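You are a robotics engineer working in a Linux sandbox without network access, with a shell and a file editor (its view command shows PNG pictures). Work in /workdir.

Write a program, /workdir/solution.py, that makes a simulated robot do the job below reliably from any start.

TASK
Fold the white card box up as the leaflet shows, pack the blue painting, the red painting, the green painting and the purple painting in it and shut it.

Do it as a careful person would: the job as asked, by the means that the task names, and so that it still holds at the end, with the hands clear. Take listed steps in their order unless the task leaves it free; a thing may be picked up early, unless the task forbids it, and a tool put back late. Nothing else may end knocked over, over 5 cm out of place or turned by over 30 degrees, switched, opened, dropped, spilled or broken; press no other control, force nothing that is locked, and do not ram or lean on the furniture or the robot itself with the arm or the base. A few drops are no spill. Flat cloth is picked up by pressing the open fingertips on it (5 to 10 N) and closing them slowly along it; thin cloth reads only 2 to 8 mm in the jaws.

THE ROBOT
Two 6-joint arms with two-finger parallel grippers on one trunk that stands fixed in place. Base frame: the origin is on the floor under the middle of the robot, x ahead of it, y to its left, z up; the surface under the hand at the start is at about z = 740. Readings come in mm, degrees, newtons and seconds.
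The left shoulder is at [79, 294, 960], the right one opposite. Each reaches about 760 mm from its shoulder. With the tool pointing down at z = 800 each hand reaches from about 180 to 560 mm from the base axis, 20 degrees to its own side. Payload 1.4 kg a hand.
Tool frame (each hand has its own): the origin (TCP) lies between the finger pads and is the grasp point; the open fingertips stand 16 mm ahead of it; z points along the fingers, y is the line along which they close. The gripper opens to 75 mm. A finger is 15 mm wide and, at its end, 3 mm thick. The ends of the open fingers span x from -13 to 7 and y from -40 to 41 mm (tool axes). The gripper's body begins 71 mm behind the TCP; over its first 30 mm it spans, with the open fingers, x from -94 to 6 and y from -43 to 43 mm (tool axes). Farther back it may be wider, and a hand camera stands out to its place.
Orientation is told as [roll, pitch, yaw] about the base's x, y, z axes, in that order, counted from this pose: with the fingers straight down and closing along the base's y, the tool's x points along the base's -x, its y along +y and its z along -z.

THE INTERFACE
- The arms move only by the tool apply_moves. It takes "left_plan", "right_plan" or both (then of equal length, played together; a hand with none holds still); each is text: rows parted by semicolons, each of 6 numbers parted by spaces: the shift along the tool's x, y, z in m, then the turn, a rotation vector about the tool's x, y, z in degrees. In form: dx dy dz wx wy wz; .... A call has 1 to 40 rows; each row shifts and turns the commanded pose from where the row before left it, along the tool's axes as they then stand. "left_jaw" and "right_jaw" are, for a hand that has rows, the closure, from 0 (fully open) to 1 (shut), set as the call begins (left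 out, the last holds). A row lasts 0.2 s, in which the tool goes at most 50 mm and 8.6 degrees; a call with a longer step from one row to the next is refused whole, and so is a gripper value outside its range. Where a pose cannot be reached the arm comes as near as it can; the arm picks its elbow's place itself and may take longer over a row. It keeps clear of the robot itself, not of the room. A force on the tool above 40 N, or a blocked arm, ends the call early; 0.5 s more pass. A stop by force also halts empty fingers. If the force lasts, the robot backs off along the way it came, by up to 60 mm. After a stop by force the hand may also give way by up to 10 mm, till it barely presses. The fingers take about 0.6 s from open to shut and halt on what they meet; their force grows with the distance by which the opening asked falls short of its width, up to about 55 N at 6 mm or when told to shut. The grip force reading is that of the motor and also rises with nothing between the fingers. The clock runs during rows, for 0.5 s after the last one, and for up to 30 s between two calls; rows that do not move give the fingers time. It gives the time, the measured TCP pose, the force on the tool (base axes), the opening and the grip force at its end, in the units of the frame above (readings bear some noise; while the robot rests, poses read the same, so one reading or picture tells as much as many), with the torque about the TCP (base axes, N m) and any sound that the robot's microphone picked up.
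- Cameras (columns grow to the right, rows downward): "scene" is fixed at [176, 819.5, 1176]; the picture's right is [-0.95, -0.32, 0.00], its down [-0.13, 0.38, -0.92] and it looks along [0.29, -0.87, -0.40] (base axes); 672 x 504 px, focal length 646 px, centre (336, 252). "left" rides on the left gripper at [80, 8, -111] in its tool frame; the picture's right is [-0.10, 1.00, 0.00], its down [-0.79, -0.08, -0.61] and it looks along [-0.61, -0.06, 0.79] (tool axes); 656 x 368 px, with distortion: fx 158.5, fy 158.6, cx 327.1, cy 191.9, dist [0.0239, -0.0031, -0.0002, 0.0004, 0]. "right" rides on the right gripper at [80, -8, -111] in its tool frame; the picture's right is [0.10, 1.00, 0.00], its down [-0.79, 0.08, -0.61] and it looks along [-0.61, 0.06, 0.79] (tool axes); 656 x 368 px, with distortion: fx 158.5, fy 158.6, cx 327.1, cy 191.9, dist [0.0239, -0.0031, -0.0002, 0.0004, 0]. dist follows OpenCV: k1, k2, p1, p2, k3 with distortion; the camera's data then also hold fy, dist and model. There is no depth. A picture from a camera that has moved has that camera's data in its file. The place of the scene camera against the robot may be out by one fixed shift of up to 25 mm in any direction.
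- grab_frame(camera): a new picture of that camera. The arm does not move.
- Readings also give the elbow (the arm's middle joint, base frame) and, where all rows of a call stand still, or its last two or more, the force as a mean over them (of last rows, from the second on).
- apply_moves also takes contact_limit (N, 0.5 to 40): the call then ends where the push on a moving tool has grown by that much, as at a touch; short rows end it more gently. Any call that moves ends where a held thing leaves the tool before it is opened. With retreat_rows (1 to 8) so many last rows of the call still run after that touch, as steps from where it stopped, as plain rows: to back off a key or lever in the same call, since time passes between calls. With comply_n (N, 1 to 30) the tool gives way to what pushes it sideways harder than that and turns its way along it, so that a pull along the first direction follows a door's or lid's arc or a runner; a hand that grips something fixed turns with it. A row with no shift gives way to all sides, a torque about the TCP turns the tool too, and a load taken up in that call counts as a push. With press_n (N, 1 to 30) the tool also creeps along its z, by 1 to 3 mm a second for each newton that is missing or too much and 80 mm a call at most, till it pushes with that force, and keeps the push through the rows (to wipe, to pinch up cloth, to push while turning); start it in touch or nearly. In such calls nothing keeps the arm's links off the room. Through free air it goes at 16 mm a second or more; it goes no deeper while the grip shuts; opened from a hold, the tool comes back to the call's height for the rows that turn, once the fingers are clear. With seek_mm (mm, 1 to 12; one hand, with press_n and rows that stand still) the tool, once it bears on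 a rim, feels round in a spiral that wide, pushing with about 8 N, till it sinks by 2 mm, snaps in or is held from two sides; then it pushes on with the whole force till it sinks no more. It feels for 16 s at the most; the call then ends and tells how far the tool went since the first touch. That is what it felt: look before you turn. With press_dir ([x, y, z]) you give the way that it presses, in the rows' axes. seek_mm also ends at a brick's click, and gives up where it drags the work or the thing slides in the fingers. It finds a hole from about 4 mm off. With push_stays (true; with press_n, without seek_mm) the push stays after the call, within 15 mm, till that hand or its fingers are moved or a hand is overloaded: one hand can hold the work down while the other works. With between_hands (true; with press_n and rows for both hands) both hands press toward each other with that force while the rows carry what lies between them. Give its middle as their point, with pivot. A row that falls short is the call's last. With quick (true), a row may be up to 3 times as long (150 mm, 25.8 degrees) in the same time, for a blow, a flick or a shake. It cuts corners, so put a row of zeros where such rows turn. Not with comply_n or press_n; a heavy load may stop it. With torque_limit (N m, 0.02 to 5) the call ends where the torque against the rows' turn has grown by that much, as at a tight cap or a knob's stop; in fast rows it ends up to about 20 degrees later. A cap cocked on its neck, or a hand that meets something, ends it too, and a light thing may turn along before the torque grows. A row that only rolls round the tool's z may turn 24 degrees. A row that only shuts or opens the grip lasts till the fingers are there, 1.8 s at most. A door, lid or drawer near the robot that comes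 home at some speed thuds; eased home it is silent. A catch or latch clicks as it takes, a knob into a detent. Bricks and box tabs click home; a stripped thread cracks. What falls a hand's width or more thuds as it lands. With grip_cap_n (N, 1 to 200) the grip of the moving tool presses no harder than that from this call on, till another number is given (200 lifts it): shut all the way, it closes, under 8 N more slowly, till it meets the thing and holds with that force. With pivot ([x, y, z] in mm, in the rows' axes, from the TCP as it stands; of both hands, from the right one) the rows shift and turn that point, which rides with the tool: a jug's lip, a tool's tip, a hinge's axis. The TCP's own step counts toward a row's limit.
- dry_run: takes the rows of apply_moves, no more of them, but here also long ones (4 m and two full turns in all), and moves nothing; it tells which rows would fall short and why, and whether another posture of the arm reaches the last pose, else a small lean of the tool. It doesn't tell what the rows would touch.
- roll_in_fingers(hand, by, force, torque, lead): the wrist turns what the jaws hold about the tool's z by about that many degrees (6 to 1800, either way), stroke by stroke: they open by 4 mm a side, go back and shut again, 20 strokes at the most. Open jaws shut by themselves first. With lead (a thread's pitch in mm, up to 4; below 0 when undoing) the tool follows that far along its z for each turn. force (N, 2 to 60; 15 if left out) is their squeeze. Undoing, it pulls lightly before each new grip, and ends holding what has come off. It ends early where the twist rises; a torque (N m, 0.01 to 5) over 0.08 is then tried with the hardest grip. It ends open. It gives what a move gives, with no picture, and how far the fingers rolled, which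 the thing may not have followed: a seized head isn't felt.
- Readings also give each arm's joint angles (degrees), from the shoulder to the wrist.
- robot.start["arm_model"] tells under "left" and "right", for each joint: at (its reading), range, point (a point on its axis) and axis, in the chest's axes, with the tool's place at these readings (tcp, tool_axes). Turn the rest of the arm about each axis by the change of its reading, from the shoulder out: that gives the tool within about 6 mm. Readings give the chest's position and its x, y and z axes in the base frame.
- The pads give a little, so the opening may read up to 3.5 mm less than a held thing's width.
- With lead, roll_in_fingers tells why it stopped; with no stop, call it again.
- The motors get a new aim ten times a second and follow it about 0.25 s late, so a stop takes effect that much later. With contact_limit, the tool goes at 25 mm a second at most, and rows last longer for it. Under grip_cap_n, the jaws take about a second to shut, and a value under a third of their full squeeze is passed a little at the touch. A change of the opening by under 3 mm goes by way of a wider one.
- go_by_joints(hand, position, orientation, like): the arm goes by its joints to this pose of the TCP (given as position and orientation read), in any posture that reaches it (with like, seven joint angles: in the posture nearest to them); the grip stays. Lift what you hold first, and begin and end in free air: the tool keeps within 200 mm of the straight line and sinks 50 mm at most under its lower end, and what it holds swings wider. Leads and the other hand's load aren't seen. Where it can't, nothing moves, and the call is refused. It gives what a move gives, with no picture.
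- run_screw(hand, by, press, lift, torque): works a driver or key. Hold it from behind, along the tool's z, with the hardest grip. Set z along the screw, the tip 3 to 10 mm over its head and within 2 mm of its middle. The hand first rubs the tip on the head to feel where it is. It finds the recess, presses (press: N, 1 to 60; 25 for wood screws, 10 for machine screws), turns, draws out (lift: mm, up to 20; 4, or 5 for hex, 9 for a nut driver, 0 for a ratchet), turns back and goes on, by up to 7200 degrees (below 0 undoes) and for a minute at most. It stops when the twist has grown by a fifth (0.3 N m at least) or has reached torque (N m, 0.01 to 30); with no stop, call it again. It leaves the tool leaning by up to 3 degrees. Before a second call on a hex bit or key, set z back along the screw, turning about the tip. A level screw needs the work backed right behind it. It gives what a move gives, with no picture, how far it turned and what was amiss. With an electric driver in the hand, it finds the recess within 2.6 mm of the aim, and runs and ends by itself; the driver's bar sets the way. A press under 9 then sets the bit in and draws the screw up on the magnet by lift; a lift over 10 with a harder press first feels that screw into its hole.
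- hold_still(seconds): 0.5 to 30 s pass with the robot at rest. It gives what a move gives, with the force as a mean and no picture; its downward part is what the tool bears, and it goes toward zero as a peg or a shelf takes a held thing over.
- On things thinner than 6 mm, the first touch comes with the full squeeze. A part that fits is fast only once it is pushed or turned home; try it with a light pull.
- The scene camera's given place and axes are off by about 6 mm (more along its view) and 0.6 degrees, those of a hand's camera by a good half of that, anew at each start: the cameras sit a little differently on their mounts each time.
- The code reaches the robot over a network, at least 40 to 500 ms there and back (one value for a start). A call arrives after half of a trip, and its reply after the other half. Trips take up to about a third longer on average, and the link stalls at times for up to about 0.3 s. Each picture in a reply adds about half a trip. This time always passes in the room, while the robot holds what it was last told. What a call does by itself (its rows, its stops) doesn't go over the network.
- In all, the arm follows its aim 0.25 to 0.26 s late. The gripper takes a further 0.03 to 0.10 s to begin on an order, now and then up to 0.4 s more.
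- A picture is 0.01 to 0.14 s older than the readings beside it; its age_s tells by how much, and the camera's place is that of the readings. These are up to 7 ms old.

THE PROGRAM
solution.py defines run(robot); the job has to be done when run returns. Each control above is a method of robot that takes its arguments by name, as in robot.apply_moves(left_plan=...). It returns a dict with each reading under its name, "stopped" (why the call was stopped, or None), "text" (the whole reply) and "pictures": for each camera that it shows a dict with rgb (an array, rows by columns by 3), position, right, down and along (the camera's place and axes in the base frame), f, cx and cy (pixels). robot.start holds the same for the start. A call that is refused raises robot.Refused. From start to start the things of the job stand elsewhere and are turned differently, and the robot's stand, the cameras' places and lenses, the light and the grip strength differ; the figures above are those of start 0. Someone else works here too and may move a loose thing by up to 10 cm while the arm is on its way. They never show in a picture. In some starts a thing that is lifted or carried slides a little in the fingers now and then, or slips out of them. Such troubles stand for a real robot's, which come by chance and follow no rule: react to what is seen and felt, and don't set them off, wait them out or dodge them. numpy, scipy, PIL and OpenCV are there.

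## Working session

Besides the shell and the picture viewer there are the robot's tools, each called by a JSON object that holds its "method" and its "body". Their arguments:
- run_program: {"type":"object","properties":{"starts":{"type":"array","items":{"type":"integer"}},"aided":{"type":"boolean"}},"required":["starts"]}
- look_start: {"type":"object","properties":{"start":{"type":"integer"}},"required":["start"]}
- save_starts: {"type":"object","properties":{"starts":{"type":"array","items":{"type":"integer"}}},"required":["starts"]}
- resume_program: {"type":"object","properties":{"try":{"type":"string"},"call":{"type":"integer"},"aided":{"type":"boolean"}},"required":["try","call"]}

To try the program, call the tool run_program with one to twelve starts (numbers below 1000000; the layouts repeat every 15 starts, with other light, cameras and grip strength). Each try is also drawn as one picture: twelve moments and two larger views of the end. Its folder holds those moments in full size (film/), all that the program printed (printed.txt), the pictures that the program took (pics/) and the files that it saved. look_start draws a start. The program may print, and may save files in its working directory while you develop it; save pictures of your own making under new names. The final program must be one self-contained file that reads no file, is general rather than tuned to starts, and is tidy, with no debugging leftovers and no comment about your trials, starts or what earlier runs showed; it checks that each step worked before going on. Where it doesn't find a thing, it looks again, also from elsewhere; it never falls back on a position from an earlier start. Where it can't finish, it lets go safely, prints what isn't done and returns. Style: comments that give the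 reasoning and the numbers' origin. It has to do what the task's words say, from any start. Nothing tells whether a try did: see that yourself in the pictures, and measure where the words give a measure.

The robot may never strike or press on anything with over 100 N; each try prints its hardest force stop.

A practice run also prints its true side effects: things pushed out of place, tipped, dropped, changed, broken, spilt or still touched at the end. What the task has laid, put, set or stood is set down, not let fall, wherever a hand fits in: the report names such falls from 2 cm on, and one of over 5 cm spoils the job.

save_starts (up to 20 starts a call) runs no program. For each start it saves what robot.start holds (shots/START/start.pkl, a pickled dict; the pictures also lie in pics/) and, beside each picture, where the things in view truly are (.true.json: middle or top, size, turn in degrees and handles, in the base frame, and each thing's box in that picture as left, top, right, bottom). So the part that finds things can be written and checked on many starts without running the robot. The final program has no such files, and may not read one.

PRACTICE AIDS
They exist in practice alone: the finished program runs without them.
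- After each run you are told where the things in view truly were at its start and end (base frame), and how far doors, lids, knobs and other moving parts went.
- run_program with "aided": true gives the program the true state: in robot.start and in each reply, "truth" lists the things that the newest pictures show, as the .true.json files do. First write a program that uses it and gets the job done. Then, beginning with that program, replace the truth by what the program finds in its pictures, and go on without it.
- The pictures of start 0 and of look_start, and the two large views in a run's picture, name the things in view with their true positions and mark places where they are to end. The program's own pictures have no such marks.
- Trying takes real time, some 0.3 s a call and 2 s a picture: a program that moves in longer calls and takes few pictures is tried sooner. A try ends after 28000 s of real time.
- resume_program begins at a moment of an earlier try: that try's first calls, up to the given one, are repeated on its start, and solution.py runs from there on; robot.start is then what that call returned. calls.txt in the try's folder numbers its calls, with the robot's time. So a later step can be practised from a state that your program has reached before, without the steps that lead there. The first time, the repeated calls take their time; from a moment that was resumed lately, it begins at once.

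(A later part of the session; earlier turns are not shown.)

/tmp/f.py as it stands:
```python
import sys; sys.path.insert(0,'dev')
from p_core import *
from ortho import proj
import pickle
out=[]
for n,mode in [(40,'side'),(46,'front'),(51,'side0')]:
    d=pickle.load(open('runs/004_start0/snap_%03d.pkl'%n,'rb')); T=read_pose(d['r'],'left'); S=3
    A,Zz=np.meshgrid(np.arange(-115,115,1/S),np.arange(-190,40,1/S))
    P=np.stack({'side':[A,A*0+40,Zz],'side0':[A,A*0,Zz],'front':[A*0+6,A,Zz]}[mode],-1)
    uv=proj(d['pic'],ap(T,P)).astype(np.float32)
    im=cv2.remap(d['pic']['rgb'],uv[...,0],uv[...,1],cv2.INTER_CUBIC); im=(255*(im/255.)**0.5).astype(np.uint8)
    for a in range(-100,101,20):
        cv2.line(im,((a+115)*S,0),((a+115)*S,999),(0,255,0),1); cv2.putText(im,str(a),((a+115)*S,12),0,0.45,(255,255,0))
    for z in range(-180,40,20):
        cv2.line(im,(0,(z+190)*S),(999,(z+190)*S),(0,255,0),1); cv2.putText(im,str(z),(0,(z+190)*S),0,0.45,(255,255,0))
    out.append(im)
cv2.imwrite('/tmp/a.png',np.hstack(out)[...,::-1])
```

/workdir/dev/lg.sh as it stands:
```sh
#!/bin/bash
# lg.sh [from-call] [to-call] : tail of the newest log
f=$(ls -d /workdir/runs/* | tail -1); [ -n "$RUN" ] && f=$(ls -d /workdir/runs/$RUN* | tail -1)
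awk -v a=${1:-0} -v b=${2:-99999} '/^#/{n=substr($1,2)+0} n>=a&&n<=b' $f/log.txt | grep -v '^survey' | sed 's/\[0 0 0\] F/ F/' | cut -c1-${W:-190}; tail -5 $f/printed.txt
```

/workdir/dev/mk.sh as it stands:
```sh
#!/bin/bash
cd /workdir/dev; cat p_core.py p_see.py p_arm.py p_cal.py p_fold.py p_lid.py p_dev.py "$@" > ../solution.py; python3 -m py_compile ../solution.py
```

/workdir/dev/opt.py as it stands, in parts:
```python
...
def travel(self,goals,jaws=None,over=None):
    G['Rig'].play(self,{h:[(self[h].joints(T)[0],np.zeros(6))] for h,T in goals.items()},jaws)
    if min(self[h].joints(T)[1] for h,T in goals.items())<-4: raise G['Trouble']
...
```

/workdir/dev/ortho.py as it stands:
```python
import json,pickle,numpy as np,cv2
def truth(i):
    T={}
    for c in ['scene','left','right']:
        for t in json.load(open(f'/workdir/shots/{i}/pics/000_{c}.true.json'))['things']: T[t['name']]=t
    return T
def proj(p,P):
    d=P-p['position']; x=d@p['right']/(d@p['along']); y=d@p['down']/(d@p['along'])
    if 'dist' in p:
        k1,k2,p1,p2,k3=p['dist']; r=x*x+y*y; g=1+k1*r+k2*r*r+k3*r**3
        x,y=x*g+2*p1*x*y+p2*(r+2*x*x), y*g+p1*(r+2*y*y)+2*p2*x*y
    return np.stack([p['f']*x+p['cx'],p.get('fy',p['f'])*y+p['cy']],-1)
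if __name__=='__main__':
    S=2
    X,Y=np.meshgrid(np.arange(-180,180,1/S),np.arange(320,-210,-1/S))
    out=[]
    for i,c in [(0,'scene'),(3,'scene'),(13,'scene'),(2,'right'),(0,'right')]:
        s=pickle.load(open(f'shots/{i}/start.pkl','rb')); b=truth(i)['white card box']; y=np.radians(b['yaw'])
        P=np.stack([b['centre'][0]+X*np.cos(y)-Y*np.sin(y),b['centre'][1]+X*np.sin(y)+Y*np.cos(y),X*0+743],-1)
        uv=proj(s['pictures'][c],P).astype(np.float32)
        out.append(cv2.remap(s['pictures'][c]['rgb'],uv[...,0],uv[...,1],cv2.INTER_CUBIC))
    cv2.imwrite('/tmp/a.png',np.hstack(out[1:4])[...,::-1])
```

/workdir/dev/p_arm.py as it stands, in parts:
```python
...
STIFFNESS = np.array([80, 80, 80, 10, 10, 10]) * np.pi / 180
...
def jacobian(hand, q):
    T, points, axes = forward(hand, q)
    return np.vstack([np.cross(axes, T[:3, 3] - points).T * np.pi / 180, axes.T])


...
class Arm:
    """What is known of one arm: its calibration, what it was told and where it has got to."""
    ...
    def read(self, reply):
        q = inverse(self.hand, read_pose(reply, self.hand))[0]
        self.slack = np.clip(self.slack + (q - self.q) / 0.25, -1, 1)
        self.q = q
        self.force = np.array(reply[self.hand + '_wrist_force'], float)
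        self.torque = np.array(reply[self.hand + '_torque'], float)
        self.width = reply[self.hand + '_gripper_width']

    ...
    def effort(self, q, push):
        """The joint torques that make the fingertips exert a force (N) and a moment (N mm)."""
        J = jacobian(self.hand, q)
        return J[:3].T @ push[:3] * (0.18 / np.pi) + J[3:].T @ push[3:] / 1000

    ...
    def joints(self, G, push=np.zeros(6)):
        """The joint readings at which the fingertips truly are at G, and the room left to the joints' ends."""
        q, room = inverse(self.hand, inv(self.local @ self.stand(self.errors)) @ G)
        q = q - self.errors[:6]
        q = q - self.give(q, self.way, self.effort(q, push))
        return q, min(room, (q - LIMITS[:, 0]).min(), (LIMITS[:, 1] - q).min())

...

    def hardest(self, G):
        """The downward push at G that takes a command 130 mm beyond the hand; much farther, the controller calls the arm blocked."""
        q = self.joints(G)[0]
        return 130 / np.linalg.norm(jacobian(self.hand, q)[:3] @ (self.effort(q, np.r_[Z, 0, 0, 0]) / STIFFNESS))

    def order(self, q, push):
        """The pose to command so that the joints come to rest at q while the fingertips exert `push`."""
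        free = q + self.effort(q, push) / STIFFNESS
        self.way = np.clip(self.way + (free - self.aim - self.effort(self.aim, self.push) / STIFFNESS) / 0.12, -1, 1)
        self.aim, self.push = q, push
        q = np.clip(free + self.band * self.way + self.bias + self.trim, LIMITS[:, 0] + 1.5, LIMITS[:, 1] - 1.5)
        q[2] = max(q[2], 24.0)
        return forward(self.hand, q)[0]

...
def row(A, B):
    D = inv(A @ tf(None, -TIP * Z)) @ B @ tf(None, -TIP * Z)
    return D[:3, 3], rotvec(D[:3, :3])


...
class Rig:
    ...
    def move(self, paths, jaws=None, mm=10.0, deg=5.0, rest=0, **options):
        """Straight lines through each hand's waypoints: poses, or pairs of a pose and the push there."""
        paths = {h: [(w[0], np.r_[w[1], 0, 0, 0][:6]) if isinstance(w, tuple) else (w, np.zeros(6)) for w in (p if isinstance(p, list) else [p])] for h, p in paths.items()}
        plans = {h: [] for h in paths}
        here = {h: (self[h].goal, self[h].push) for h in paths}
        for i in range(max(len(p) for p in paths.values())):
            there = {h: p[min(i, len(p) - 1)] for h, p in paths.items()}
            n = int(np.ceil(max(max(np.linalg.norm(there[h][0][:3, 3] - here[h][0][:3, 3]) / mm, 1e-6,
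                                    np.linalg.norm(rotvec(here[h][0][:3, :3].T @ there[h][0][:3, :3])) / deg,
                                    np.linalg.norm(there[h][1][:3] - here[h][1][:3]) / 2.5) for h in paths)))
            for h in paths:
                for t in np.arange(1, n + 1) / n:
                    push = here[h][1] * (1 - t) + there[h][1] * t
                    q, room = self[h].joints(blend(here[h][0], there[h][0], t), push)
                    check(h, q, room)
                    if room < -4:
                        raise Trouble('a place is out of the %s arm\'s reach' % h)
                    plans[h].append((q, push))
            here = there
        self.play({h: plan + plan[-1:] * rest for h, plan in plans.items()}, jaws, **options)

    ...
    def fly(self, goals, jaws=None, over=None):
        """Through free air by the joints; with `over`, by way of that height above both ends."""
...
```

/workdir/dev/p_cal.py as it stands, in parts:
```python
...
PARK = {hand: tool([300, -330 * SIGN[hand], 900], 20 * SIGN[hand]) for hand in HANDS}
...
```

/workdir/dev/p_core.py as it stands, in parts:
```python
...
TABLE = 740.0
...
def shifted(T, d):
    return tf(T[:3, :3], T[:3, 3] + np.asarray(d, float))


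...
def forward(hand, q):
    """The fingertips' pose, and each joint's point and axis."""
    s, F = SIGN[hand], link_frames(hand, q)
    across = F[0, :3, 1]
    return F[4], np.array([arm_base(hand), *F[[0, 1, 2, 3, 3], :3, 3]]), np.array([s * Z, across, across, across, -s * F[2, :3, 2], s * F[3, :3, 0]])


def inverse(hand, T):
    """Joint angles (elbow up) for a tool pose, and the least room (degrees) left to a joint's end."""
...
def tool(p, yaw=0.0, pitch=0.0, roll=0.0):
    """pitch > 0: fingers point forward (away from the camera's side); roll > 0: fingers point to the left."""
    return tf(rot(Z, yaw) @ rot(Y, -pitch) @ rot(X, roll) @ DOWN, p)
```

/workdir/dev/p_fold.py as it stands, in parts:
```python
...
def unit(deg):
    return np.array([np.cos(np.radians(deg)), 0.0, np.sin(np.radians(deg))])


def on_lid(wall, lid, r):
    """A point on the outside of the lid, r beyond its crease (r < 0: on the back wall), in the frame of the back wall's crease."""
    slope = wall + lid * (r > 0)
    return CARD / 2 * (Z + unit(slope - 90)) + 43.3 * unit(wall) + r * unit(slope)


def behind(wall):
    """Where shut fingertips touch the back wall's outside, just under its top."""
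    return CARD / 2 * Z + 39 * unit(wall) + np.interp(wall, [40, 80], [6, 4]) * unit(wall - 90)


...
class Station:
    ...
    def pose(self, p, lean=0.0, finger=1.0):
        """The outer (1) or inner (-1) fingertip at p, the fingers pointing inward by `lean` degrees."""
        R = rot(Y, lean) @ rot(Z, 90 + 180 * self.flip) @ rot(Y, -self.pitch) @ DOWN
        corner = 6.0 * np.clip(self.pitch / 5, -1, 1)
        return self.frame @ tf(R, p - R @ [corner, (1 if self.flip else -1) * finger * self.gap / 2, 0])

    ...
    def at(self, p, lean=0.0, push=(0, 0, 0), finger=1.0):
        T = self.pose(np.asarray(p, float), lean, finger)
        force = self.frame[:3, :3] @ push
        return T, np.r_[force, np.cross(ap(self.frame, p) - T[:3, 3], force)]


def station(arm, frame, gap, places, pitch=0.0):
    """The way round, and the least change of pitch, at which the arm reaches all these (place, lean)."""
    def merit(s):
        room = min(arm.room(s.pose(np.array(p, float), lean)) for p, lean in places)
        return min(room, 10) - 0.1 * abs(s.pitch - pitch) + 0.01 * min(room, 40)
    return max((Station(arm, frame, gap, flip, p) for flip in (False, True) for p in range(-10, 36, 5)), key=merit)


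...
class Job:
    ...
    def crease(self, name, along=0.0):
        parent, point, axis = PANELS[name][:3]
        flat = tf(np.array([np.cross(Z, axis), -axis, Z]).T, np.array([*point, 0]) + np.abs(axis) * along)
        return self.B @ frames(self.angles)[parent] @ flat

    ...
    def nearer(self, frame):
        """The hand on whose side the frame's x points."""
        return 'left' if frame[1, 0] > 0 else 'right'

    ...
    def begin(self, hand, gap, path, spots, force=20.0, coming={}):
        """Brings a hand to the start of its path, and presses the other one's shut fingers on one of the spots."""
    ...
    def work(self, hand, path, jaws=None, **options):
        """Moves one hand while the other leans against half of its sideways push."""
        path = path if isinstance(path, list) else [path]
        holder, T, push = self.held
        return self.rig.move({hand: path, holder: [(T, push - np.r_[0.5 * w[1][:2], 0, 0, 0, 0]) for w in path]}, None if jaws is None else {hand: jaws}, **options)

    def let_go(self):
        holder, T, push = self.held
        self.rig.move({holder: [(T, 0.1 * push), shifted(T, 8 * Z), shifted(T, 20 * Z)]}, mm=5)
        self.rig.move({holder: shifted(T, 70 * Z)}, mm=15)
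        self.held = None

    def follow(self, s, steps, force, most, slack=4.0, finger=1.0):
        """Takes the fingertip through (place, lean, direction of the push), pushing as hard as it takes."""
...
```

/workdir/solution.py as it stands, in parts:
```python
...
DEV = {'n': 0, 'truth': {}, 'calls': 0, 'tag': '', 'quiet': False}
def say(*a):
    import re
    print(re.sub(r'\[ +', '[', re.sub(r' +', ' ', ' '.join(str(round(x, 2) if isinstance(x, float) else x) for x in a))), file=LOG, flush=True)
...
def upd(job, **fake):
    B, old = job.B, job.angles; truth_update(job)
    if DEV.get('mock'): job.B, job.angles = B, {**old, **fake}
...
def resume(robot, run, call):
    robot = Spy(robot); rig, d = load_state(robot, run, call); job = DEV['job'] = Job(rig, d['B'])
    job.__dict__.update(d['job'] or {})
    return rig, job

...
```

```bash
cd /workdir/dev; cat > e29.py <<'E'

def run(robot):
    rig,job=resume(robot,48,418); DEV['quiet']=True
    rig.travel(dict(PARK))
    hand='left'; arm=rig[hand]
    for p,yaw,pitch,roll in (((400,220),0,0,50),((400,250),0,0,-50),((480,220),90,0,50),((480,220),-90,0,-50),((560,220),-90,0,-45),((380,230),0,0,30),((500,200),90,0,30),((480,220),0,28,0),((300,230),0,-35,0)):
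        T=tool([*p,TABLE+2.5],yaw,pitch,roll)
        if arm.joints(T)[1]<3: say('skip',p,yaw,pitch,roll,arm.joints(T)); continue
        rig.travel({hand:shifted(T,40*Z)},{hand:0}); rig.move({hand:T},mm=6); last=None
        try:
            for f in np.arange(4,33,2.0):
                rig.move({hand:(T,-f*Z)},rest=1)
                A=forward(hand,arm.q)[0]; d,w=row(A,arm.told)
                last=(f,'tcp',round(np.linalg.norm(d)),'rot',round(np.linalg.norm(w)),inverse(hand,arm.told)[0]-arm.q,'F',round(np.linalg.norm(arm.force),1),'slip',round(np.linalg.norm(arm.pose[:2,3]-T[:2,3])))
            say(p,yaw,pitch,roll,'FREE',*last)
            rig.move({hand:[T,shifted(T,30*Z)]})
        except Stopped as e:
            say(p,yaw,pitch,roll,str(e)[11:60],*(last or ()))
        rig.fly({hand:shifted(T,80*Z)})
E
./mk.sh e29.py
```

```text
(no output)
```

{"method": "resume_program", "body": {"try": "048_start13", "call": 418, "aided": true}}

```text
start 13: the program ran to its end; ended at 993 s after 94 calls; force stops 0; side effects: none; picture: runs/052_start13/film.png
truly, at the start (base frame, mm): white card box middle [405.0, -11.0, 741.0], turned -105.0 degrees; blue painting middle [413.0, 195.0, 748.0], turned -118.0 degrees; white card box inside top [407.0, -11.0, 743.0], turned -105.0 degrees; red painting middle [397.0, -276.0, 748.0], turned 41.0 degrees; green painting middle [638.0, 208.0, 748.0], turned 61.0 degrees; purple painting middle [588.0, -276.0, 748.0], turned 140.0 degrees; white card box left front ear middle [345.0, 122.0, 741.0], turned to -0.0 degrees (shut 90.0, open 0.0); white card box wall top middle [294.0, 19.0, 741.0], turned to -0.0 degrees (shut 90.0, open 0.0); white card box inner wall middle [270.0, 25.0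, 741.0], turned to 0.0 degrees (shut 90.0, open 0.0); white card box front wall middle [318.0, 12.0, 741.0], turned to -0.0 degrees (shut 90.0, open 0.0); white card box left side middle [435.0, 98.0, 741.0], turned to 0.0 degrees (shut 90.0, open 0.0); white card box right front ear middle [287.0, -96.0, 741.0], turned to -0.0 degrees (shut 90.0, open 0.0); white card box right side middle [376.0, -120.0, 741.0], turned to 0.0 degrees (shut 90.0, open 0.0); white card box left back ear middle [522.0, 75.0, 741.0], turned to 0.0 degrees (shut 90.0, open 0.0); white card box right back ear middle [463.0, -143.0, 741.0], turned to 0.0 degrees (shut 90.0, open 0.0); white card box back wall middle [493.0, -34.0, 741.0], turned to -0.0 degrees (shut 90.0, open 0.0)
truly, at the end (base frame, mm): white card box middle [420.0, -185.0, 742.0], turned 17.0 degrees; blue painting middle [332.0, 406.0, 748.0], turned 179.0 degrees; white card box inside top [420.0, -183.0, 743.0], turned 17.0 degrees; red painting middle [327.0, -411.0, 748.0], turned -1.0 degrees; green painting middle [444.0, 405.0, 748.0], turned 179.0 degrees; purple painting middle [434.0, -412.0, 748.0], turned 179.0 degrees; white card box left front ear middle [377.0, -267.0, 763.0], turned to 89.5 degrees (shut 90.0, open 0.0); white card box lid flap middle [348.0, 56.0, 754.0], turned to 47.1 degrees (shut 90.0, open 0.0); white card box left side middle [332.0, -211.0, 763.0], turned to 89.0 degrees (shut 90.0, open 0.0); white card box wall top middle [439.0, -248.0, 785.0], turned to 89.0 degrees (shut 90.0, open 0.0); white card box front wall middle [440.0, -251.0, 763.0], turned to 89.3 degrees (shut 90.0, open 0.0); white card box inner wall middle [438.0, -245.0, 764.0], turned to 90.1 degrees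 (shut 90.0, open 0.0); white card box left back ear middle [333.0, -133.0, 763.0], turned to 68.7 degrees (shut 90.0, open 0.0); white card box right lid wing middle [451.0, 11.0, 757.0], turned to 96.1 degrees (shut 90.0, open 0.0); white card box lid middle [370.0, -16.0, 741.0], turned to 0.1 degrees (shut 90.0, open 0.0); white card box left lid wing middle [287.0, -38.0, 757.0], turned to 96.4 degrees (shut 90.0, open 0.0)
truly, parts that move: white card box left front ear turns from 90 (shut) to 0 (open) degrees: -0 at the start, -0 to 89.5 on the way, 89.5 at the end; white card box wall top turns from 90 (shut) to 0 (open) degrees: -0 at the start, -0 to 89 on the way, 89 at the end; white card box inner wall turns from 90 (shut) to 0 (open) degrees: 0 at the start, 0 to 90.1 on the way, 90.1 at the end; white card box front wall turns from 90 (shut) to 0 (open) degrees: -0 at the start, -0 to 89.3 on the way, 89.3 at the end; white card box left side turns from 90 (shut) to 0 (open) degrees: 0 at the start, 0 to 89 on the way, 89 at the end; white card box right front ear turns from 90 (shut) to 0 (open) degrees: -0 at the start, -0 to -0 on the way, -0 at the end; white card box right side turns from 90 (shut) to 0 (open) degrees: 0 at the start, 0 to 89 on the way, 89 at the end; white card box left back ear turns from 90 (shut) to 0 (open) degrees: 0 at the start, 0 to 68.7 on the way, 68.7 at the end
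```

```bash
cd /workdir; dev/lg.sh | grep -v -e TEXT -e resync -e CLOSE| cut -c1-200
```

```text
(400, 220) 0 0 50 FREE 32.0 tcp 129 rot 25 [-0.3 8. 1.6 -24.9 -16.1 6.1] F 33.3 slip 1
(400, 250) 0 0 -50 FREE 32.0 tcp 117 rot 25 [-0.1 7.7 1.6 -15.4 22.7 -6.7] F 32.8 slip 3
skip (480, 220) 90 0 50 (array([3.9, 95.1, 13.5, 119.8, 87.2, 95.4]), np.float64(-92.21237825822249))
skip (480, 220) -90 0 -50 (array([12.8, 94.9, 13.5, 119.3, 80.3, -78.8]), np.float64(-103.92952211014796))
skip (560, 220) -90 0 -45 (array([11.5, 93. , 13.5, 116.3, 82. , -79. ]), np.float64(-166.2420500819474))
(380, 230) 0 0 30 FREE 32.0 tcp 82 rot 14 [-0.1 7.4 2.6 -15.5 -11.6 3.8] F 32.2 slip 1
skip (500, 200) 90 0 30 (array([6.3, 89.5, 13.4, 105.1, 86.9, 98.2]), np.float64(-43.68979861171232))
(480, 220) 0 28 0 row 2 (left hand): the arm was blocked (hand on s 28.0 tcp 148 rot 27 [-0.3 8.3 4.8 14.2 -0.9 -0.3] F 25.4 slip 2
(300, 230) 0 -35 0 row 2 (left hand): the arm was blocked (hand on s 28.0 tcp 116 rot 23 [-0. 5.2 0.8 -28.6 3.8 0.2] F 29.7 slip 2
```

```bash
cd /workdir/dev
python3 - <<'E'
import re
s=open('p_arm.py').read()
a=s.index('    def hardest(self, G):'); b=s.index('    def order(self')
s=s[:a]+'''    def bearable(self, q, push):
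        """The push, cut down to what the controller lets pass.

        It calls the arm blocked once the command lies 80 mm (50 mm and 4 mm a newton under load, 150 mm at most) or 28 degrees of a joint beyond it.
        """
        turn = self.effort(q, push) / STIFFNESS
        lag, force = np.linalg.norm(jacobian(self.hand, q)[:3] @ turn) + 1e-6, np.linalg.norm(push[:3])
        return push * min(1.0, 128 / lag, 25 / (np.abs(turn).max() + 1e-6), max(62 / lag, 30 / max(lag - 4 * force, 1e-6)))

    def hardest(self, G):
        return self.bearable(self.joints(G)[0], np.r_[40 * Z, 0, 0, 0])[2]

'''+s[b:]
s=s.replace('''                    plans[h].append((q, push))''','''                    plans[h].append((q, self[h].bearable(q, push)))''')
open('p_arm.py','w').write(s)
E
cat > p_lid.py <<'E'

    def raise_back(self, end=87.0):
        """Lifts the lid, drives the shut fingers along the bench under the back wall's top and pushes it up."""
        frame = self.crease('back')
        hand = self.nearer(frame)
        s = station(self.rig[hand], frame, 0, [((215, 0, 6), 52), (on_lid(10, 40, 100), 52), ((40, 0, 3), 50), (behind(end), 50)])
        self.begin(hand, 0, [s.pose([215, 0, 56], 52), s.pose(on_lid(10, 40, 100), 52), s.pose(behind(end), 50)], [(0, 0), (0, 10)], coming={'back': end, 'lid': 30})
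        self.rig.move({hand: s.pose([215, 0, 8], 52)}, mm=8)
        self.work(hand, s.at([180, 0, 7], 52, -1.5 * X), mm=5)
        self.work(hand, [s.at(on_lid(wall, lid, r), 52, force * unit(wall + lid + 90)) for wall, lid, r, force in ((2, 12, 128, 1), (6, 30, 118, 1.2), (9, 50, 100, 1.4), (10, 62, 80, 1.8), (10, 63, 45, 2.5), (10, 60, 25, 2.5))], mm=7)
        self.work(hand, [s.at([58, 0, 12], 50, -X), s.at([56, 0, 2], 50, -X - Z)], mm=6, rest=1)
        self.work(hand, s.at([42, 0, 2], 50, -4 * X - 2 * Z), mm=3, rest=1)
        self.push_back(s, end)

    def push_back(self, s, end):
        hand = s.arm.hand
        steps = [(behind(a), 50, unit(max(140, a + 90))) for a in (14, 22, 32, 44, 56, 70, end)]
        force = self.follow(s, steps, 4, 9, 3)
        self.work(hand, [s.at(behind(65), 50, 0.4 * force * unit(155)), s.at(behind(45), 50), s.at([70, 0, 25], 52), s.at([130, 0, 45], 52), s.at([150, 0, 90], 45)], mm=7)
        self.let_go()
E
cat > e30.py <<'E'

def run(robot):
    rig,job=resume(robot,50,429); DEV['brief']=False
    frame=job.crease('back'); hand='left'
    s = station(rig[hand], frame, 0, [((215, 0, 6), 52), (on_lid(10, 40, 100), 52), ((40, 0, 3), 50), (behind(80), 40)])
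    job.push_back(s,87); upd(job)
E
./mk.sh e30.py
```

```text
(no output)
```

{"method": "resume_program", "body": {"try": "050_start13", "call": 429, "aided": true}}

```text
start 13: the program crashed; ended at 894 s after 5 calls; force stops 0; side effects: art box is still touched; art box lid is still touched; picture: runs/053_start13/film.png
truly, at the start (base frame, mm): white card box middle [405.0, -11.0, 741.0], turned -105.0 degrees; blue painting middle [413.0, 195.0, 748.0], turned -118.0 degrees; white card box inside top [407.0, -11.0, 743.0], turned -105.0 degrees; red painting middle [397.0, -276.0, 748.0], turned 41.0 degrees; green painting middle [638.0, 208.0, 748.0], turned 61.0 degrees; purple painting middle [588.0, -276.0, 748.0], turned 140.0 degrees; white card box left front ear middle [345.0, 122.0, 741.0], turned to -0.0 degrees (shut 90.0, open 0.0); white card box wall top middle [294.0, 19.0, 741.0], turned to -0.0 degrees (shut 90.0, open 0.0); white card box inner wall middle [270.0, 25.0, 741.0], turned to 0.0 degrees (shut 90.0, open 0.0); white card box front wall middle [318.0, 12.0, 741.0], turned to -0.0 degrees (shut 90.0, open 0.0); white card box left side middle [435.0, 98.0, 741.0], turned to 0.0 degrees (shut 90.0, open 0.0); white card box right front ear middle [287.0, -96.0, 741.0], turned to -0.0 degrees (shut 90.0, open 0.0); white card box right side middle [376.0, -120.0, 741.0], turned to 0.0 degrees (shut 90.0, open 0.0); white card box left back ear middle [522.0, 75.0, 741.0], turned to 0.0 degrees (shut 90.0, open 0.0); white card box right back ear middle [463.0, -143.0, 741.0], turned to 0.0 degrees (shut 90.0, open 0.0); white card box back wall middle [493.0, -34.0, 741.0], turned to -0.0 degrees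 (shut 90.0, open 0.0)
truly, at the end (base frame, mm): white card box middle [420.0, -193.0, 743.0], turned 16.0 degrees; blue painting middle [332.0, 406.0, 748.0], turned 179.0 degrees; white card box inside top [420.0, -191.0, 745.0], turned 16.0 degrees; red painting middle [327.0, -411.0, 748.0], turned -1.0 degrees; purple painting middle [434.0, -412.0, 748.0], turned 179.0 degrees; white card box back wall middle [395.0, -106.0, 748.0], turned to 7.2 degrees (shut 90.0, open 0.0); white card box lid middle [381.0, -54.0, 807.0], turned to 50.9 degrees (shut 90.0, open 0.0); white card box inner wall middle [438.0, -253.0, 764.0], turned to 90.1 degrees (shut 90.0, open 0.0); white card box front wall middle [439.0, -260.0, 763.0], turned to 89.3 degrees (shut 90.0, open 0.0); white card box wall top middle [439.0, -257.0, 785.0], turned to 88.9 degrees (shut 90.0, open 0.0); white card box left side middle [332.0, -218.0, 765.0], turned to 88.9 degrees (shut 90.0, open 0.0); white card box right back ear middle [467.0, -109.0, 767.0], turned to 84.6 degrees (shut 90.0, open 0.0); white card box left front ear middle [376.0, -274.0, 764.0], turned to 89.5 degrees (shut 90.0, open 0.0); white card box right side middle [509.0, -168.0, 765.0], turned to 89.0 degrees (shut 90.0, open 0.0); white card box left back ear middle [334.0, -141.0, 767.0], turned to 69.9 degrees (shut 90.0, open 0.0); white card box right lid wing middle [466.0, -43.0, 817.0], turned to 96.1 degrees (shut 90.0, open 0.0)
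truly, parts that move: white card box left front ear turns from 90 (shut) to 0 (open) degrees: -0 at the start, -0 to 89.5 on the way, 89.5 at the end; white card box wall top turns from 90 (shut) to 0 (open) degrees: -0 at the start, -0 to 89 on the way, 88.9 at the end; white card box inner wall turns from 90 (shut) to 0 (open) degrees: 0 at the start, 0 to 90.1 on the way, 90.1 at the end; white card box front wall turns from 90 (shut) to 0 (open) degrees: -0 at the start, -0 to 89.3 on the way, 89.3 at the end; white card box left side turns from 90 (shut) to 0 (open) degrees: 0 at the start, 0 to 89 on the way, 88.9 at the end; white card box right front ear turns from 90 (shut) to 0 (open) degrees: -0 at the start, -0 to -0 on the way, -0 at the end; white card box right side turns from 90 (shut) to 0 (open) degrees: 0 at the start, 0 to 89 on the way, 89 at the end; white card box left back ear turns from 90 (shut) to 0 (open) degrees: 0 at the start, 0 to 69.9 on the way, 69.9 at the end
Traceback (most recent call last):
  File "solution.py", line 1264, in run
    job.push_back(s,87); upd(job)
    ~~~~~~~~~~~~~^^^^^^
  File "solution.py", line 1158, in push_back
    force = self.follow(s, steps, 4, 9, 3)
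  File "solution.py", line 915, in follow
    self.work(s.arm.hand, s.at(p, lean, force * way, finger), mm=4, deg=4, rest=1)
    ~~~~~~~~~^^^^^^^^^^^^^^^^^^^^^^^^^^^^^^^^^^^^^^^^^^^^^^^^^^^^^^^^^^^^^^^^^^^^^
  File "solution.py", line 903, in work
    return self.rig.move({hand: path, holder: [(T, push - np.r_[0.5 * w[1][:2], 0, 0, 0, 0]) for w in path]}, None if jaws is None else {hand: jaws}, **options)
           ~~~~~~~~~~~~~^^^^^^^^^^^^^^^^^^^^^^^^^^^^^^^^^^^^^^^^^^^^^^^^^^^^^^^^^^^^^^^^^^^^^^^^^^^^^^^^^^^^^^^^^^^^^^^^^^^^^^^^^^^^^^^^^^^^^^^^^^^^^^^^^^^^^^^^
  File "solution.py", line 613, in move
    self.play({h: plan + plan[-1:] * rest for h, plan in plans.items()}, jaws, **options)
    ~~~~~~~~~^^^^^^^^^^^^^^^^^^^^^^^^^^^^^^^^^^^^^^^^^^^^^^^^^^^^^^^^^^^^^^^^^^^^^^^^^^^^
  File "solution.py", line 1239, in play
    return _play(self, plans, jaws, **o)
  File "solution.py", line 592, in play
    raise Stopped(reply['stopped'] or 'a place is out of reach')
<run_path>.Stopped: stopped in row 3 (left hand): the arm was blocked (hand on something outside); the commanded pose is now the measured one
```

```bash
cd /workdir; dev/lg.sh | cut -c1-170
```

```text
#430 l[5 110 3] e[7 3 -3] F[1 2 -5] w0 earL=89.5 top=88.9 inner=90.1 front=89.3 sideL=88.9 earR?=89.5 sideR=89.0 heelL=69.1 heelR=84.6 back=10.4 wingL?=96.4 lid=54.2 wing
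#431 l[5 110 3] e[5 3 -7] F[1 1 -7] w0 
#432 l[5 111 3] e[4 3 -8] F[0 5 -7] w0 back=11.3
#433 l[5 111 3] e[4 4 -8] F[1 5 -8] w0 
#434 l[4 117 -4] e[4 13 -23] F[1 1 0] w0 back=7.2 lid=50.9 box(420 -193 743 y16 t2)
 TEXT #434 ['stopped in row 3 (left hand): the arm was blocked (hand on something outside); the commanded pose is now the measured one']
  File "solution.py", line 1239, in play
    return _play(self, plans, jaws, **o)
  File "solution.py", line 592, in play
    raise Stopped(reply['stopped'] or 'a place is out of reach')
<run_path>.Stopped: stopped in row 3 (left hand): the arm was blocked (hand on something outside); the commanded pose is now the measured one
```

```bash
cd /workdir/dev
for f in e14 e15 e16 e17 e18 e19 e24 e25; do echo "== $f"; cat $f.py | cut -c1-220; done; grep -n "heelL" ../runs/030_start13/log.txt | cut -c1-150 | tail -8
```

```text
== e14

def run(robot):
    robot=Spy(robot); rig,d=load_state(robot,12,31); job=DEV['job']=Job(rig,d['B'])
    for hand,name,gap in (('left','sideL',0),('right','sideR',8)):
        F=job.crease(name)
        s=Station(rig[hand],F,30,hand=='left'); h=Station(rig[other(hand)],F,0,hand=='left')
        p=np.array([-183-30,0,3.])
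        DEV['tag']='go'
        rig.fly({hand:s.pose(np.array([50,0,30.]),5),other(hand):h.pose(p+30*Z,-5)},{hand:30,other(hand):0},over=830)
        job.hold(h,p,-5); rig.look('scene')
        DEV['tag']='tilt'; job.tilt(s,43.1,226.1,gap)
        job.let_go(); rig.look('scene')
        if gap==0:
            F=job.crease('sideR')
            s=Station(rig['right'],F,30,False); h=Station(rig['left'],F,0,False)
            p=np.array([-140,0,3.])
            DEV['tag']='go'
            rig.fly({'right':s.pose(np.array([52,0,30.]),20),'left':h.pose(p+30*Z,-22)},{'right':30,'left':0},over=830)
            job.hold(h,p,-22); rig.look('scene')
            DEV['tag']='scoop'; f=job.scoop(s,43.1,4.8)
            DEV['tag']='flat'; job.flatten(s,43.1,f)
            job.let_go(); rig.look('scene')
            break
    DEV['tag']='drag'
    G=job.B@tool([0,0,3],90)
    rig.fly({'right':shifted(G,70*Z),'left':PARK['left']},{'right':70},over=830)
    rig.move({'right':[shifted(G,5*Z)]})
    rig.move({'right':[(G,-2*Z),(G,-8*Z)]},mm=3)
    rig.move({'right':[(G,-8*Z-4*X),(shifted(G,-30*X),-8*Z-4*X)]},mm=5)
    rig.look('scene')
    G=shifted(G,-30*X); G=about(Z,15,G[:3,3])@G
    rig.move({'right':[(G,-8*Z)]},mm=5,deg=3)
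    rig.look('scene')
    rig.move({'right':[shifted(G,70*Z)]})
== e15

def run(robot):
    robot=Spy(robot); rig,d=load_state(robot,12,31); job=DEV['job']=Job(rig,d['B'])
    hand='left'; F=job.crease('sideL')
    s=Station(rig[hand],F,30,hand=='left'); h=Station(rig[other(hand)],F,0,hand=='left')
    p=np.array([-183-30,0,3.])
    rig.fly({hand:s.pose(np.array([50,0,30.]),5),other(hand):h.pose(p+30*Z,-5)},{hand:30,other(hand):0},over=830)
    job.hold(h,p,-5); rig.look('scene')
    edge,reach=43.1,226.1
    def slip():
        a=true_angles(); t1=np.radians(a['sideR']); t2=t1+np.radians(a['sideL'])
        c=np.array([-183+183*np.cos(t1)+43.1*np.cos(t2),0,1.5+183*np.sin(t1)+43.1*np.sin(t2)]); d=s.tip()-c
        say('   t=%.1f R=%.1f L=%.1f radial %.1f tangential %.1f'%(DEV['last']['time_s'],a['sideR'],a['sideL'],d@unit(np.degrees(t2)),d@unit(np.degrees(t2)+90)), s.tip(), F[:3,:3].T@rig[hand].force)
    DEV['quiet']=True
    for lean,squeeze,mode in ((6,9,'creep'),(0,9,'creep'),(12,9,'creep'),(6,9,'follow'),(6,9,'fast')):
        say('TEST',lean,squeeze,mode)
        rig.move({hand: [s.at([edge + 9, 0, 20], lean), s.at([edge + 9, 0, 5], lean)]}, mm=9)
        rig.move({hand: s.at([edge + 9, 0, 0], lean, -2.5 * Z)}, mm=3)
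        job.work(hand, s.at([edge, 0, 0], lean, -4 * Z - 3 * X), mm=3, rest=1); slip()
        job.work(hand, s.at([edge, 0, 0], lean, -4 * Z - squeeze * X), mm=3); slip()
        def arc(a, squeeze, out=0):
            return s.at((edge - reach) * X + (reach+out) * unit(a), lean-(a if mode=='follow' else 0), min(a / 15, 1) * 250 / reach * unit(a + 90) - squeeze * unit(a))
        if mode=='creep':
            job.work(hand,arc(10,squeeze),mm=10); slip()
            for k in range(5):
                job.work(hand,arc(10,squeeze),rest=7); slip()
            top=10
        elif mode=='follow':
            for a in (8,16,24,30):
                job.work(hand,arc(a,squeeze),mm=8); slip()
            top=30
        else:
            job.work(hand,[arc(a,squeeze) for a in (3,12,22,32)],mm=14); slip(); top=32
        job.work(hand,[arc(top*.6,squeeze),arc(top*.3,squeeze),arc(top*.3,0,3),arc(top*.3,0,14)],mm=10); slip()
        if mode!='creep':
            job.work(hand,[arc(top*.3+4,0,14),s.at([30,0,top*.3*4+15],lean),s.at([30,0,3],lean,-4*Z),s.at([30,0,20],lean)],mm=10); slip()
== e16

def run(robot):
    robot=Spy(robot); rig,d=load_state(robot,12,31); job=DEV['job']=Job(rig,d['B'])
    DEV['quiet']=True
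    for hand,name in (('left','sideL'),('right','sideR')):
        F=job.crease(name)
        s=Station(rig[hand],F,45,hand=='left'); h=Station(rig[other(hand)],F,0,hand=='left')
        p=np.array([-140,0,3.])
        rig.fly({hand:s.pose(np.array([50,0,30.]),10),other(hand):h.pose(p+30*Z,-20)},{hand:45,other(hand):0},over=830)
        job.hold(h,p,-20); rig.look('scene')
        edge=43.1
        def slip():
            a=true_angles().get(name,0); c=edge*unit(a)+1.5*Z; d=s.tip()-c
            say('   %s=%.1f radial %.1f tangential %.1f'%(name,a,d@unit(a),d@unit(a+90)), s.tip(), F[:3,:3].T@rig[hand].force)
        for lean,squeeze in ((10,15),(16,15),(10,12)):
            say('TEST',hand,lean,squeeze)
            rig.move({hand: [s.at([edge + 7, 0, 20], lean), s.at([edge + 7, 0, 5], lean)]}, mm=9)
            rig.move({hand: s.at([edge + 7, 0, 0], lean, -2.5 * Z)}, mm=3)
            job.work(hand, s.at([edge, 0, 0], lean, -4 * Z - 4 * X), mm=3, rest=1); slip()
            job.work(hand, s.at([edge, 0, 0], lean, -5 * Z - squeeze * X), mm=3); slip()
            def arc(a, squeeze, out=0, lift=4.8):
                return s.at((edge+out) * unit(a), lean, min(a / 15, 1) * lift * unit(a + 90) - squeeze * unit(a))
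            for a in (10,17,22,27):
                job.work(hand,arc(a,squeeze),mm=4,rest=1); slip()
                if s.tip()[0]<20: break
            else:
                job.work(hand,[arc(12,6,0,1),arc(10,0,3,0),arc(10,0,12,0)],mm=6); slip()
            job.work(hand,[s.at([55,0,30],lean),s.at([35,0,25],lean),s.at([35,0,3],lean,-5*Z),s.at([35,0,20],lean)],mm=10); slip()
        job.let_go()
== e17

def run(robot):
    rig,job=resume(robot,12,31); truth_update(job); DEV['brief']=True
    mock=DEV.get('mock')
    for name,opp in (('sideR','sideL'),('sideL','sideR'))*3:
        if job.angles[name]<5:
            DEV['tag']='crack'+name[-1]; job.crack(name,opp,43.1,183); truth_update(job)
    for name in ('sideR','sideL'):
        DEV['tag']=name; job.fold(name,43.1,4.8,148,-140); job.let_go(); truth_update(job)
    for name in ('sideL','sideR'):
        if mock: job.angles.update(sideR=80,sideL=80)
        assert job.angles[name]>60
        for way in (1,-1):
            DEV['tag']='ear%s%d'%(name[-1],way); job.tuck(name,way)
        job.let_go(); truth_update(job)
== e18

def run(robot):
    rig,job=resume(robot,12,31); truth_update(job); DEV['quiet']=True
    edge,width=43.1,183; reach=edge+width
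    for opp in ('sideL','sideR'):
        frame=job.crease(opp); hand=job.nearer(frame)
        s=Station(rig[hand],frame,45,hand=='left')
        job.begin(s,(edge+9,0,50),8,(-width-30,0,CARD),-5)
        res={}
        for rep in range(4):
          for key,lean,fol,N,yaw in (('A',8,0,9,0),('B',8,1,9,0),('C',8,0,9,12),('D',8,0,6.5,0),('E',8,1,12,0)):
            def at(p,l,f=(0,0,0)):
                T,push=s.at(p,l,f); return about(Z,yaw,ap(frame,p))@T,push
            def arc(a,N,out=0): return at((reach+out)*unit(a)-width*X,lean-fol*a,min(a/15,1)*250/reach*unit(a+90)-N*unit(a))
            rig.move({hand:[at([edge+9,0,20],lean),at([edge+9,0,5],lean)]},mm=12)
            rig.move({hand:at([edge+9,0,0],lean,-2.5*Z)},mm=4)
            job.work(hand,[at([edge,0,0],lean,-4*Z-4*X)]*2+[at([edge,0,0],lean,-4*Z-N*X)],mm=3)
            got=0
            for a,pace in ((2,3),(10,7),(17,8),(24,8)):
                job.work(hand,arc(a,N),mm=pace)
                x,_,z=s.tip()+width*X
                if np.hypot(x,z)<reach-18: break
                got=a
            else:
                job.work(hand,[arc(15,N),arc(6,N),arc(5,0,3),arc(5,0,16)],mm=12)
            res.setdefault(key,[]).append(got)
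            job.work(hand,[at([60,0,45],lean),at([35,0,40],lean),at([35,0,3],lean,-5*Z),at([35,0,20],lean)],mm=14)
        say(hand,res)
        job.let_go(); truth_update(job)
== e19

def run(robot):
    rig,job=resume(robot,22,119); truth_update(job); DEV['brief']=True
    mock=DEV.get('mock')
    def upd():
        B=job.B; truth_update(job)
        if mock: job.angles.update(sideR=80,sideL=80); job.B=B
    upd()
    DEV['tag']='carry'; job.carry('sideR',tf(rot(Z,-90),[425,0,TABLE])); upd()
    for name,ways in (('sideL',(-1,)),('sideR',(-1,1)),('sideL',(1,))):
        assert job.angles[name]>60
        for way in ways:
            DEV['tag']='ear%s%d'%(name[-1],way); job.tuck(name,way)
        job.let_go(); upd()
    if not mock: assert min(job.angles[k] for k in ('earL','earR','heelL','heelR'))>60
    DEV['tag']='heave'; job.heave('front',(-8,-95,CARD),'sideR',30); upd()
    if not mock: assert job.angles['front']>3
    DEV['tag']='raise'; job.raise_front('right'); DEV['brief']=False
    if not mock: assert true_angles()['front']>30
    DEV['tag']='roll'; job.roll_front('right'); job.let_go(); upd()
== e24

def run(robot):
    rig,job=resume(robot,31,282); upd(job,front=24,inner=48)
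    DEV['tag']='roll'; job.roll_front(); upd(job); rig.look('right')
== e25

def run(robot):
    rig,job=resume(robot,37,286); DEV['tag']='seat'; DEV['quiet']=True
    def tell(w):
        a=true_angles(); say(w,[a[k] for k in ('front','top','inner','sideL')],round(a['front']+a['top']+a['inner'],1),DEV['last']['right_finger_force'],rig['right'].width,s.tip(0),rig['right'].force)
    s,hand=job.front_station(8); s.gap=9.5
    job.work(hand,s.at([1.5,0,14],0,5*Z),0,mm=3,rest=3,grip_cap_n=9); tell('up')
    job.work(hand,s.at([1.5,0,14],0),0,mm=3,rest=2,grip_cap_n=18); tell('cap')
    for f in (8,16,24): job.work(hand,s.at([1.5,0,3],0,-f*Z),mm=3,rest=2); tell(f)
    job.work(hand,s.at([1.5,0,6],0),20,mm=4,rest=3,grip_cap_n=200); tell('open')
    s.gap=13; wall=s.tip(0)[0]
    def over(z, press, turn=30):
        T, push = s.at([wall - 2.5, 0, z], 0, -press * Z, -1)
        return about(Z, turn, ap(s.frame, [wall - 2.5, 0, z])) @ T, push
    job.work(hand, [s.at([wall, 0, 50], 0, finger=0), s.at([wall, 0, 57], 0, finger=0), over(56, 0), over(48, 1), over(46, 28)], s.gap, mm=16, deg=8, rest=2); tell('press')
    job.work(hand, [over(46, 0), over(75, 0)], mm=8)
    job.let_go(); tell('free')
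1:#162 look scene earL=-2.3 sideL?=81.2 earR?=-1.0 sideR?=81.1 heelL?=-2.2 heelR?=-1.0 wingL?=1.2 wingR?=1.4 box(406 -11 741 y-105 t0)
23:#226 heelL l[-96 111 22] e[-1 -1 -2] F[0 0 1] w2 sideL=85.2 heelL=-3.4
24:#227 heelL l[-80 21 24] e[0 1 -1] F[2 0 0] w2 front=-1.1 heelL=163.7
25:#228 heelL l[-47 63 27] e[-2 1 -1] F[-3 -3 -1] w2 heelL=92.2
26:#229 heelL l[-45 66 28] e[1 2 1] F[-2 -1 0] w30 sideL=81.6 heelL=85.6
31:#246 heave l[-94 38 17] e[0 -3 -2] F[0 -1 1] w16 sideL=80.2 heelL=77.4
32:#247 heave l[-94 10 74] e[1 -1 -2] F[1 2 -6] w2 top=0.9 front=33.1 sideL=85.7 earR=91.8 heelL=69.0 box(409 71 779 y-66 t33)
```

```bash
cd /workdir/dev; cat e20.py e21.py | cut -c1-220; grep -n "carry\|heave" ../runs/030_start13/solution.py | tail -8 | cut -c1-200; tail -12 ../runs/025_start13/solution.py | cut -c1-220;  tail -12 ../runs/012_start13/solution.py | cut -c1-220; tail -8 ../runs/043_start13/solution.py | cut -c1-220
```

```text
def run(robot):
    rig,job=resume(robot,22,119); truth_update(job); DEV['brief']=True
    upd(job,sideR=80,sideL=80)
    for c,hand,t in (('blue','left',pose(330,410,0)),('green','left',pose(440,410,0)),('red','right',pose(330,-410,0)),('purple','right',pose(440,-410,0))):
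        DEV['tag']=c; job.shift_painting(hand,true_painting(job,c),t,25 if c in('blue','red') else 25)
    for side,B in (('R',pose(470,80,-135)),('L',pose(470,-80,-45))):
        DEV['tag']='carry'+side; job.carry(B); upd(job)
        for n in ('ear','heel'):
            DEV['tag']=n+side; job.tuck(n+side); upd(job,**{n+side:90})
            assert job.angles[n+side]>60
    DEV['tag']='carryC'; job.carry(pose(370,-10,5)); upd(job)
    DEV['tag']='heave'; job.heave('front',(10,-86,CARD),'left','sideL',30); upd(job,front=10)
    assert job.angles['front']>3
    DEV['tag']='raise'; job.raise_front('right'); DEV['brief']=False
    DEV['tag']='roll'; job.roll_front('right'); job.let_go(); upd(job)

def run(robot):
    rig,job=resume(robot,25,161); truth_update(job); DEV['brief']=True
    upd(job,sideR=80,sideL=80)
    for side,B in (('R',pose(450,50,-122)),('L',pose(450,-50,-58))):
        DEV['tag']='carry'+side; job.carry(B); upd(job)
        for n in ('ear','heel'):
            DEV['tag']=n+side; job.tuck(n+side); upd(job,**{n+side:90})
            assert job.angles[n+side]>60
    DEV['tag']='carryH'; job.carry(pose(420,80,-65)); upd(job)
    DEV['tag']='heave'; job.heave('front',[(30,-86),(45,-86)],'left','sideL',40); upd(job,front=10)
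    assert job.angles['front']>3
    DEV['tag']='carryC'; job.carry(pose(385,-50,5)); upd(job)
    DEV['tag']='raise'; job.raise_front('right'); DEV['brief']=False
    DEV['tag']='roll'; job.roll_front('right'); job.let_go(); upd(job)
956:    def carry(self, target):
961:            self.carry(blend(self.B, target, 0.5))
962:            return self.carry(target)
968:    def heave(self, name, spots, hand, side, along, top=34.0):
1139:        DEV['tag']='carry'+side; job.carry(B); upd(job)
1143:    DEV['tag']='carryH'; job.carry(pose(420,80,-65)); upd(job)
1144:    DEV['tag']='heave'; job.heave('front',[(30,-86),(45,-86)],'left','sideL',40); upd(job,front=10)
1146:    DEV['tag']='carryC'; job.carry(pose(385,-50,5)); upd(job)
    for c,hand,t in (('blue','left',pose(330,410,0)),('green','left',pose(440,410,0)),('red','right',pose(330,-410,0)),('purple','right',pose(440,-410,0))):
        DEV['tag']=c; job.shift_painting(hand,true_painting(job,c),t,25 if c in('blue','red') else 25)
    for side,B in (('R',pose(470,80,-135)),('L',pose(470,-80,-45))):
        DEV['tag']='carry'+side; job.carry(B); upd(job)
        for n in ('ear','heel'):
            DEV['tag']=n+side; job.tuck(n+side); upd(job,**{n+side:90})
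            assert job.angles[n+side]>60
    DEV['tag']='carryC'; job.carry(pose(370,-10,5)); upd(job)
    DEV['tag']='heave'; job.heave('front',(10,-86,CARD),'left','sideL',30); upd(job,front=10)
    assert job.angles['front']>3
    DEV['tag']='raise'; job.raise_front('right'); DEV['brief']=False
    DEV['tag']='roll'; job.roll_front('right'); job.let_go(); upd(job)
    rig.move({R:(S(134.6,5.2,8,-24,25),2*Z-N*bx)},mm=3,deg=3,rest=1); rig.look(R)
    DEV['tag']='lift'
    for th in [10,15,20,25,30,35,40,45,50,60]:
        c,s=np.cos(np.radians(th)),np.sin(np.radians(th))
        F=min(th/3.2,5+(th-16)/10)
        a=np.radians(min(65,90-th))
        rig.move({R:(S(91.5+43*c+1.5*s,43*s+1.5-1.5*c,8,-24,25),F*(np.sin(np.radians(40))*Z-np.cos(np.radians(40))*bx)/np.sin(np.radians(40+th)))},mm=3,rest=1)
    rig.look('scene'); rig.look(R)
    DEV['tag']='off'
    rig.move({R:S(150,30,8,-24,25)},mm=5,rest=1)
    rig.move({R:S(150,70,0,0,0),L:shifted(H,3*Z)},mm=8,rest=1); rig.move({L:shifted(H,70*Z)})
    rig.fly({R:PARK[R]}); rig.look('scene')

def run(robot):
    rig,job=resume(robot,42,321); DEV['brief']=True
    DEV['tag']='carry'; job.carry(pose(310,0,-90)); upd(job)
    DEV['tag']='crackL'; job.crack('wingL','wingR',35.2,174,189); upd(job,wingL=7)
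    DEV['brief']=False
    DEV['tag']='foldR'; job.fold('wingR',35.2,5.5,155,-135,189); job.let_go(); upd(job,wingR=88)
    DEV['tag']='foldL'; job.fold('wingL',35.2,5.5,155,-135,189); job.let_go(); upd(job,wingL=88)
```

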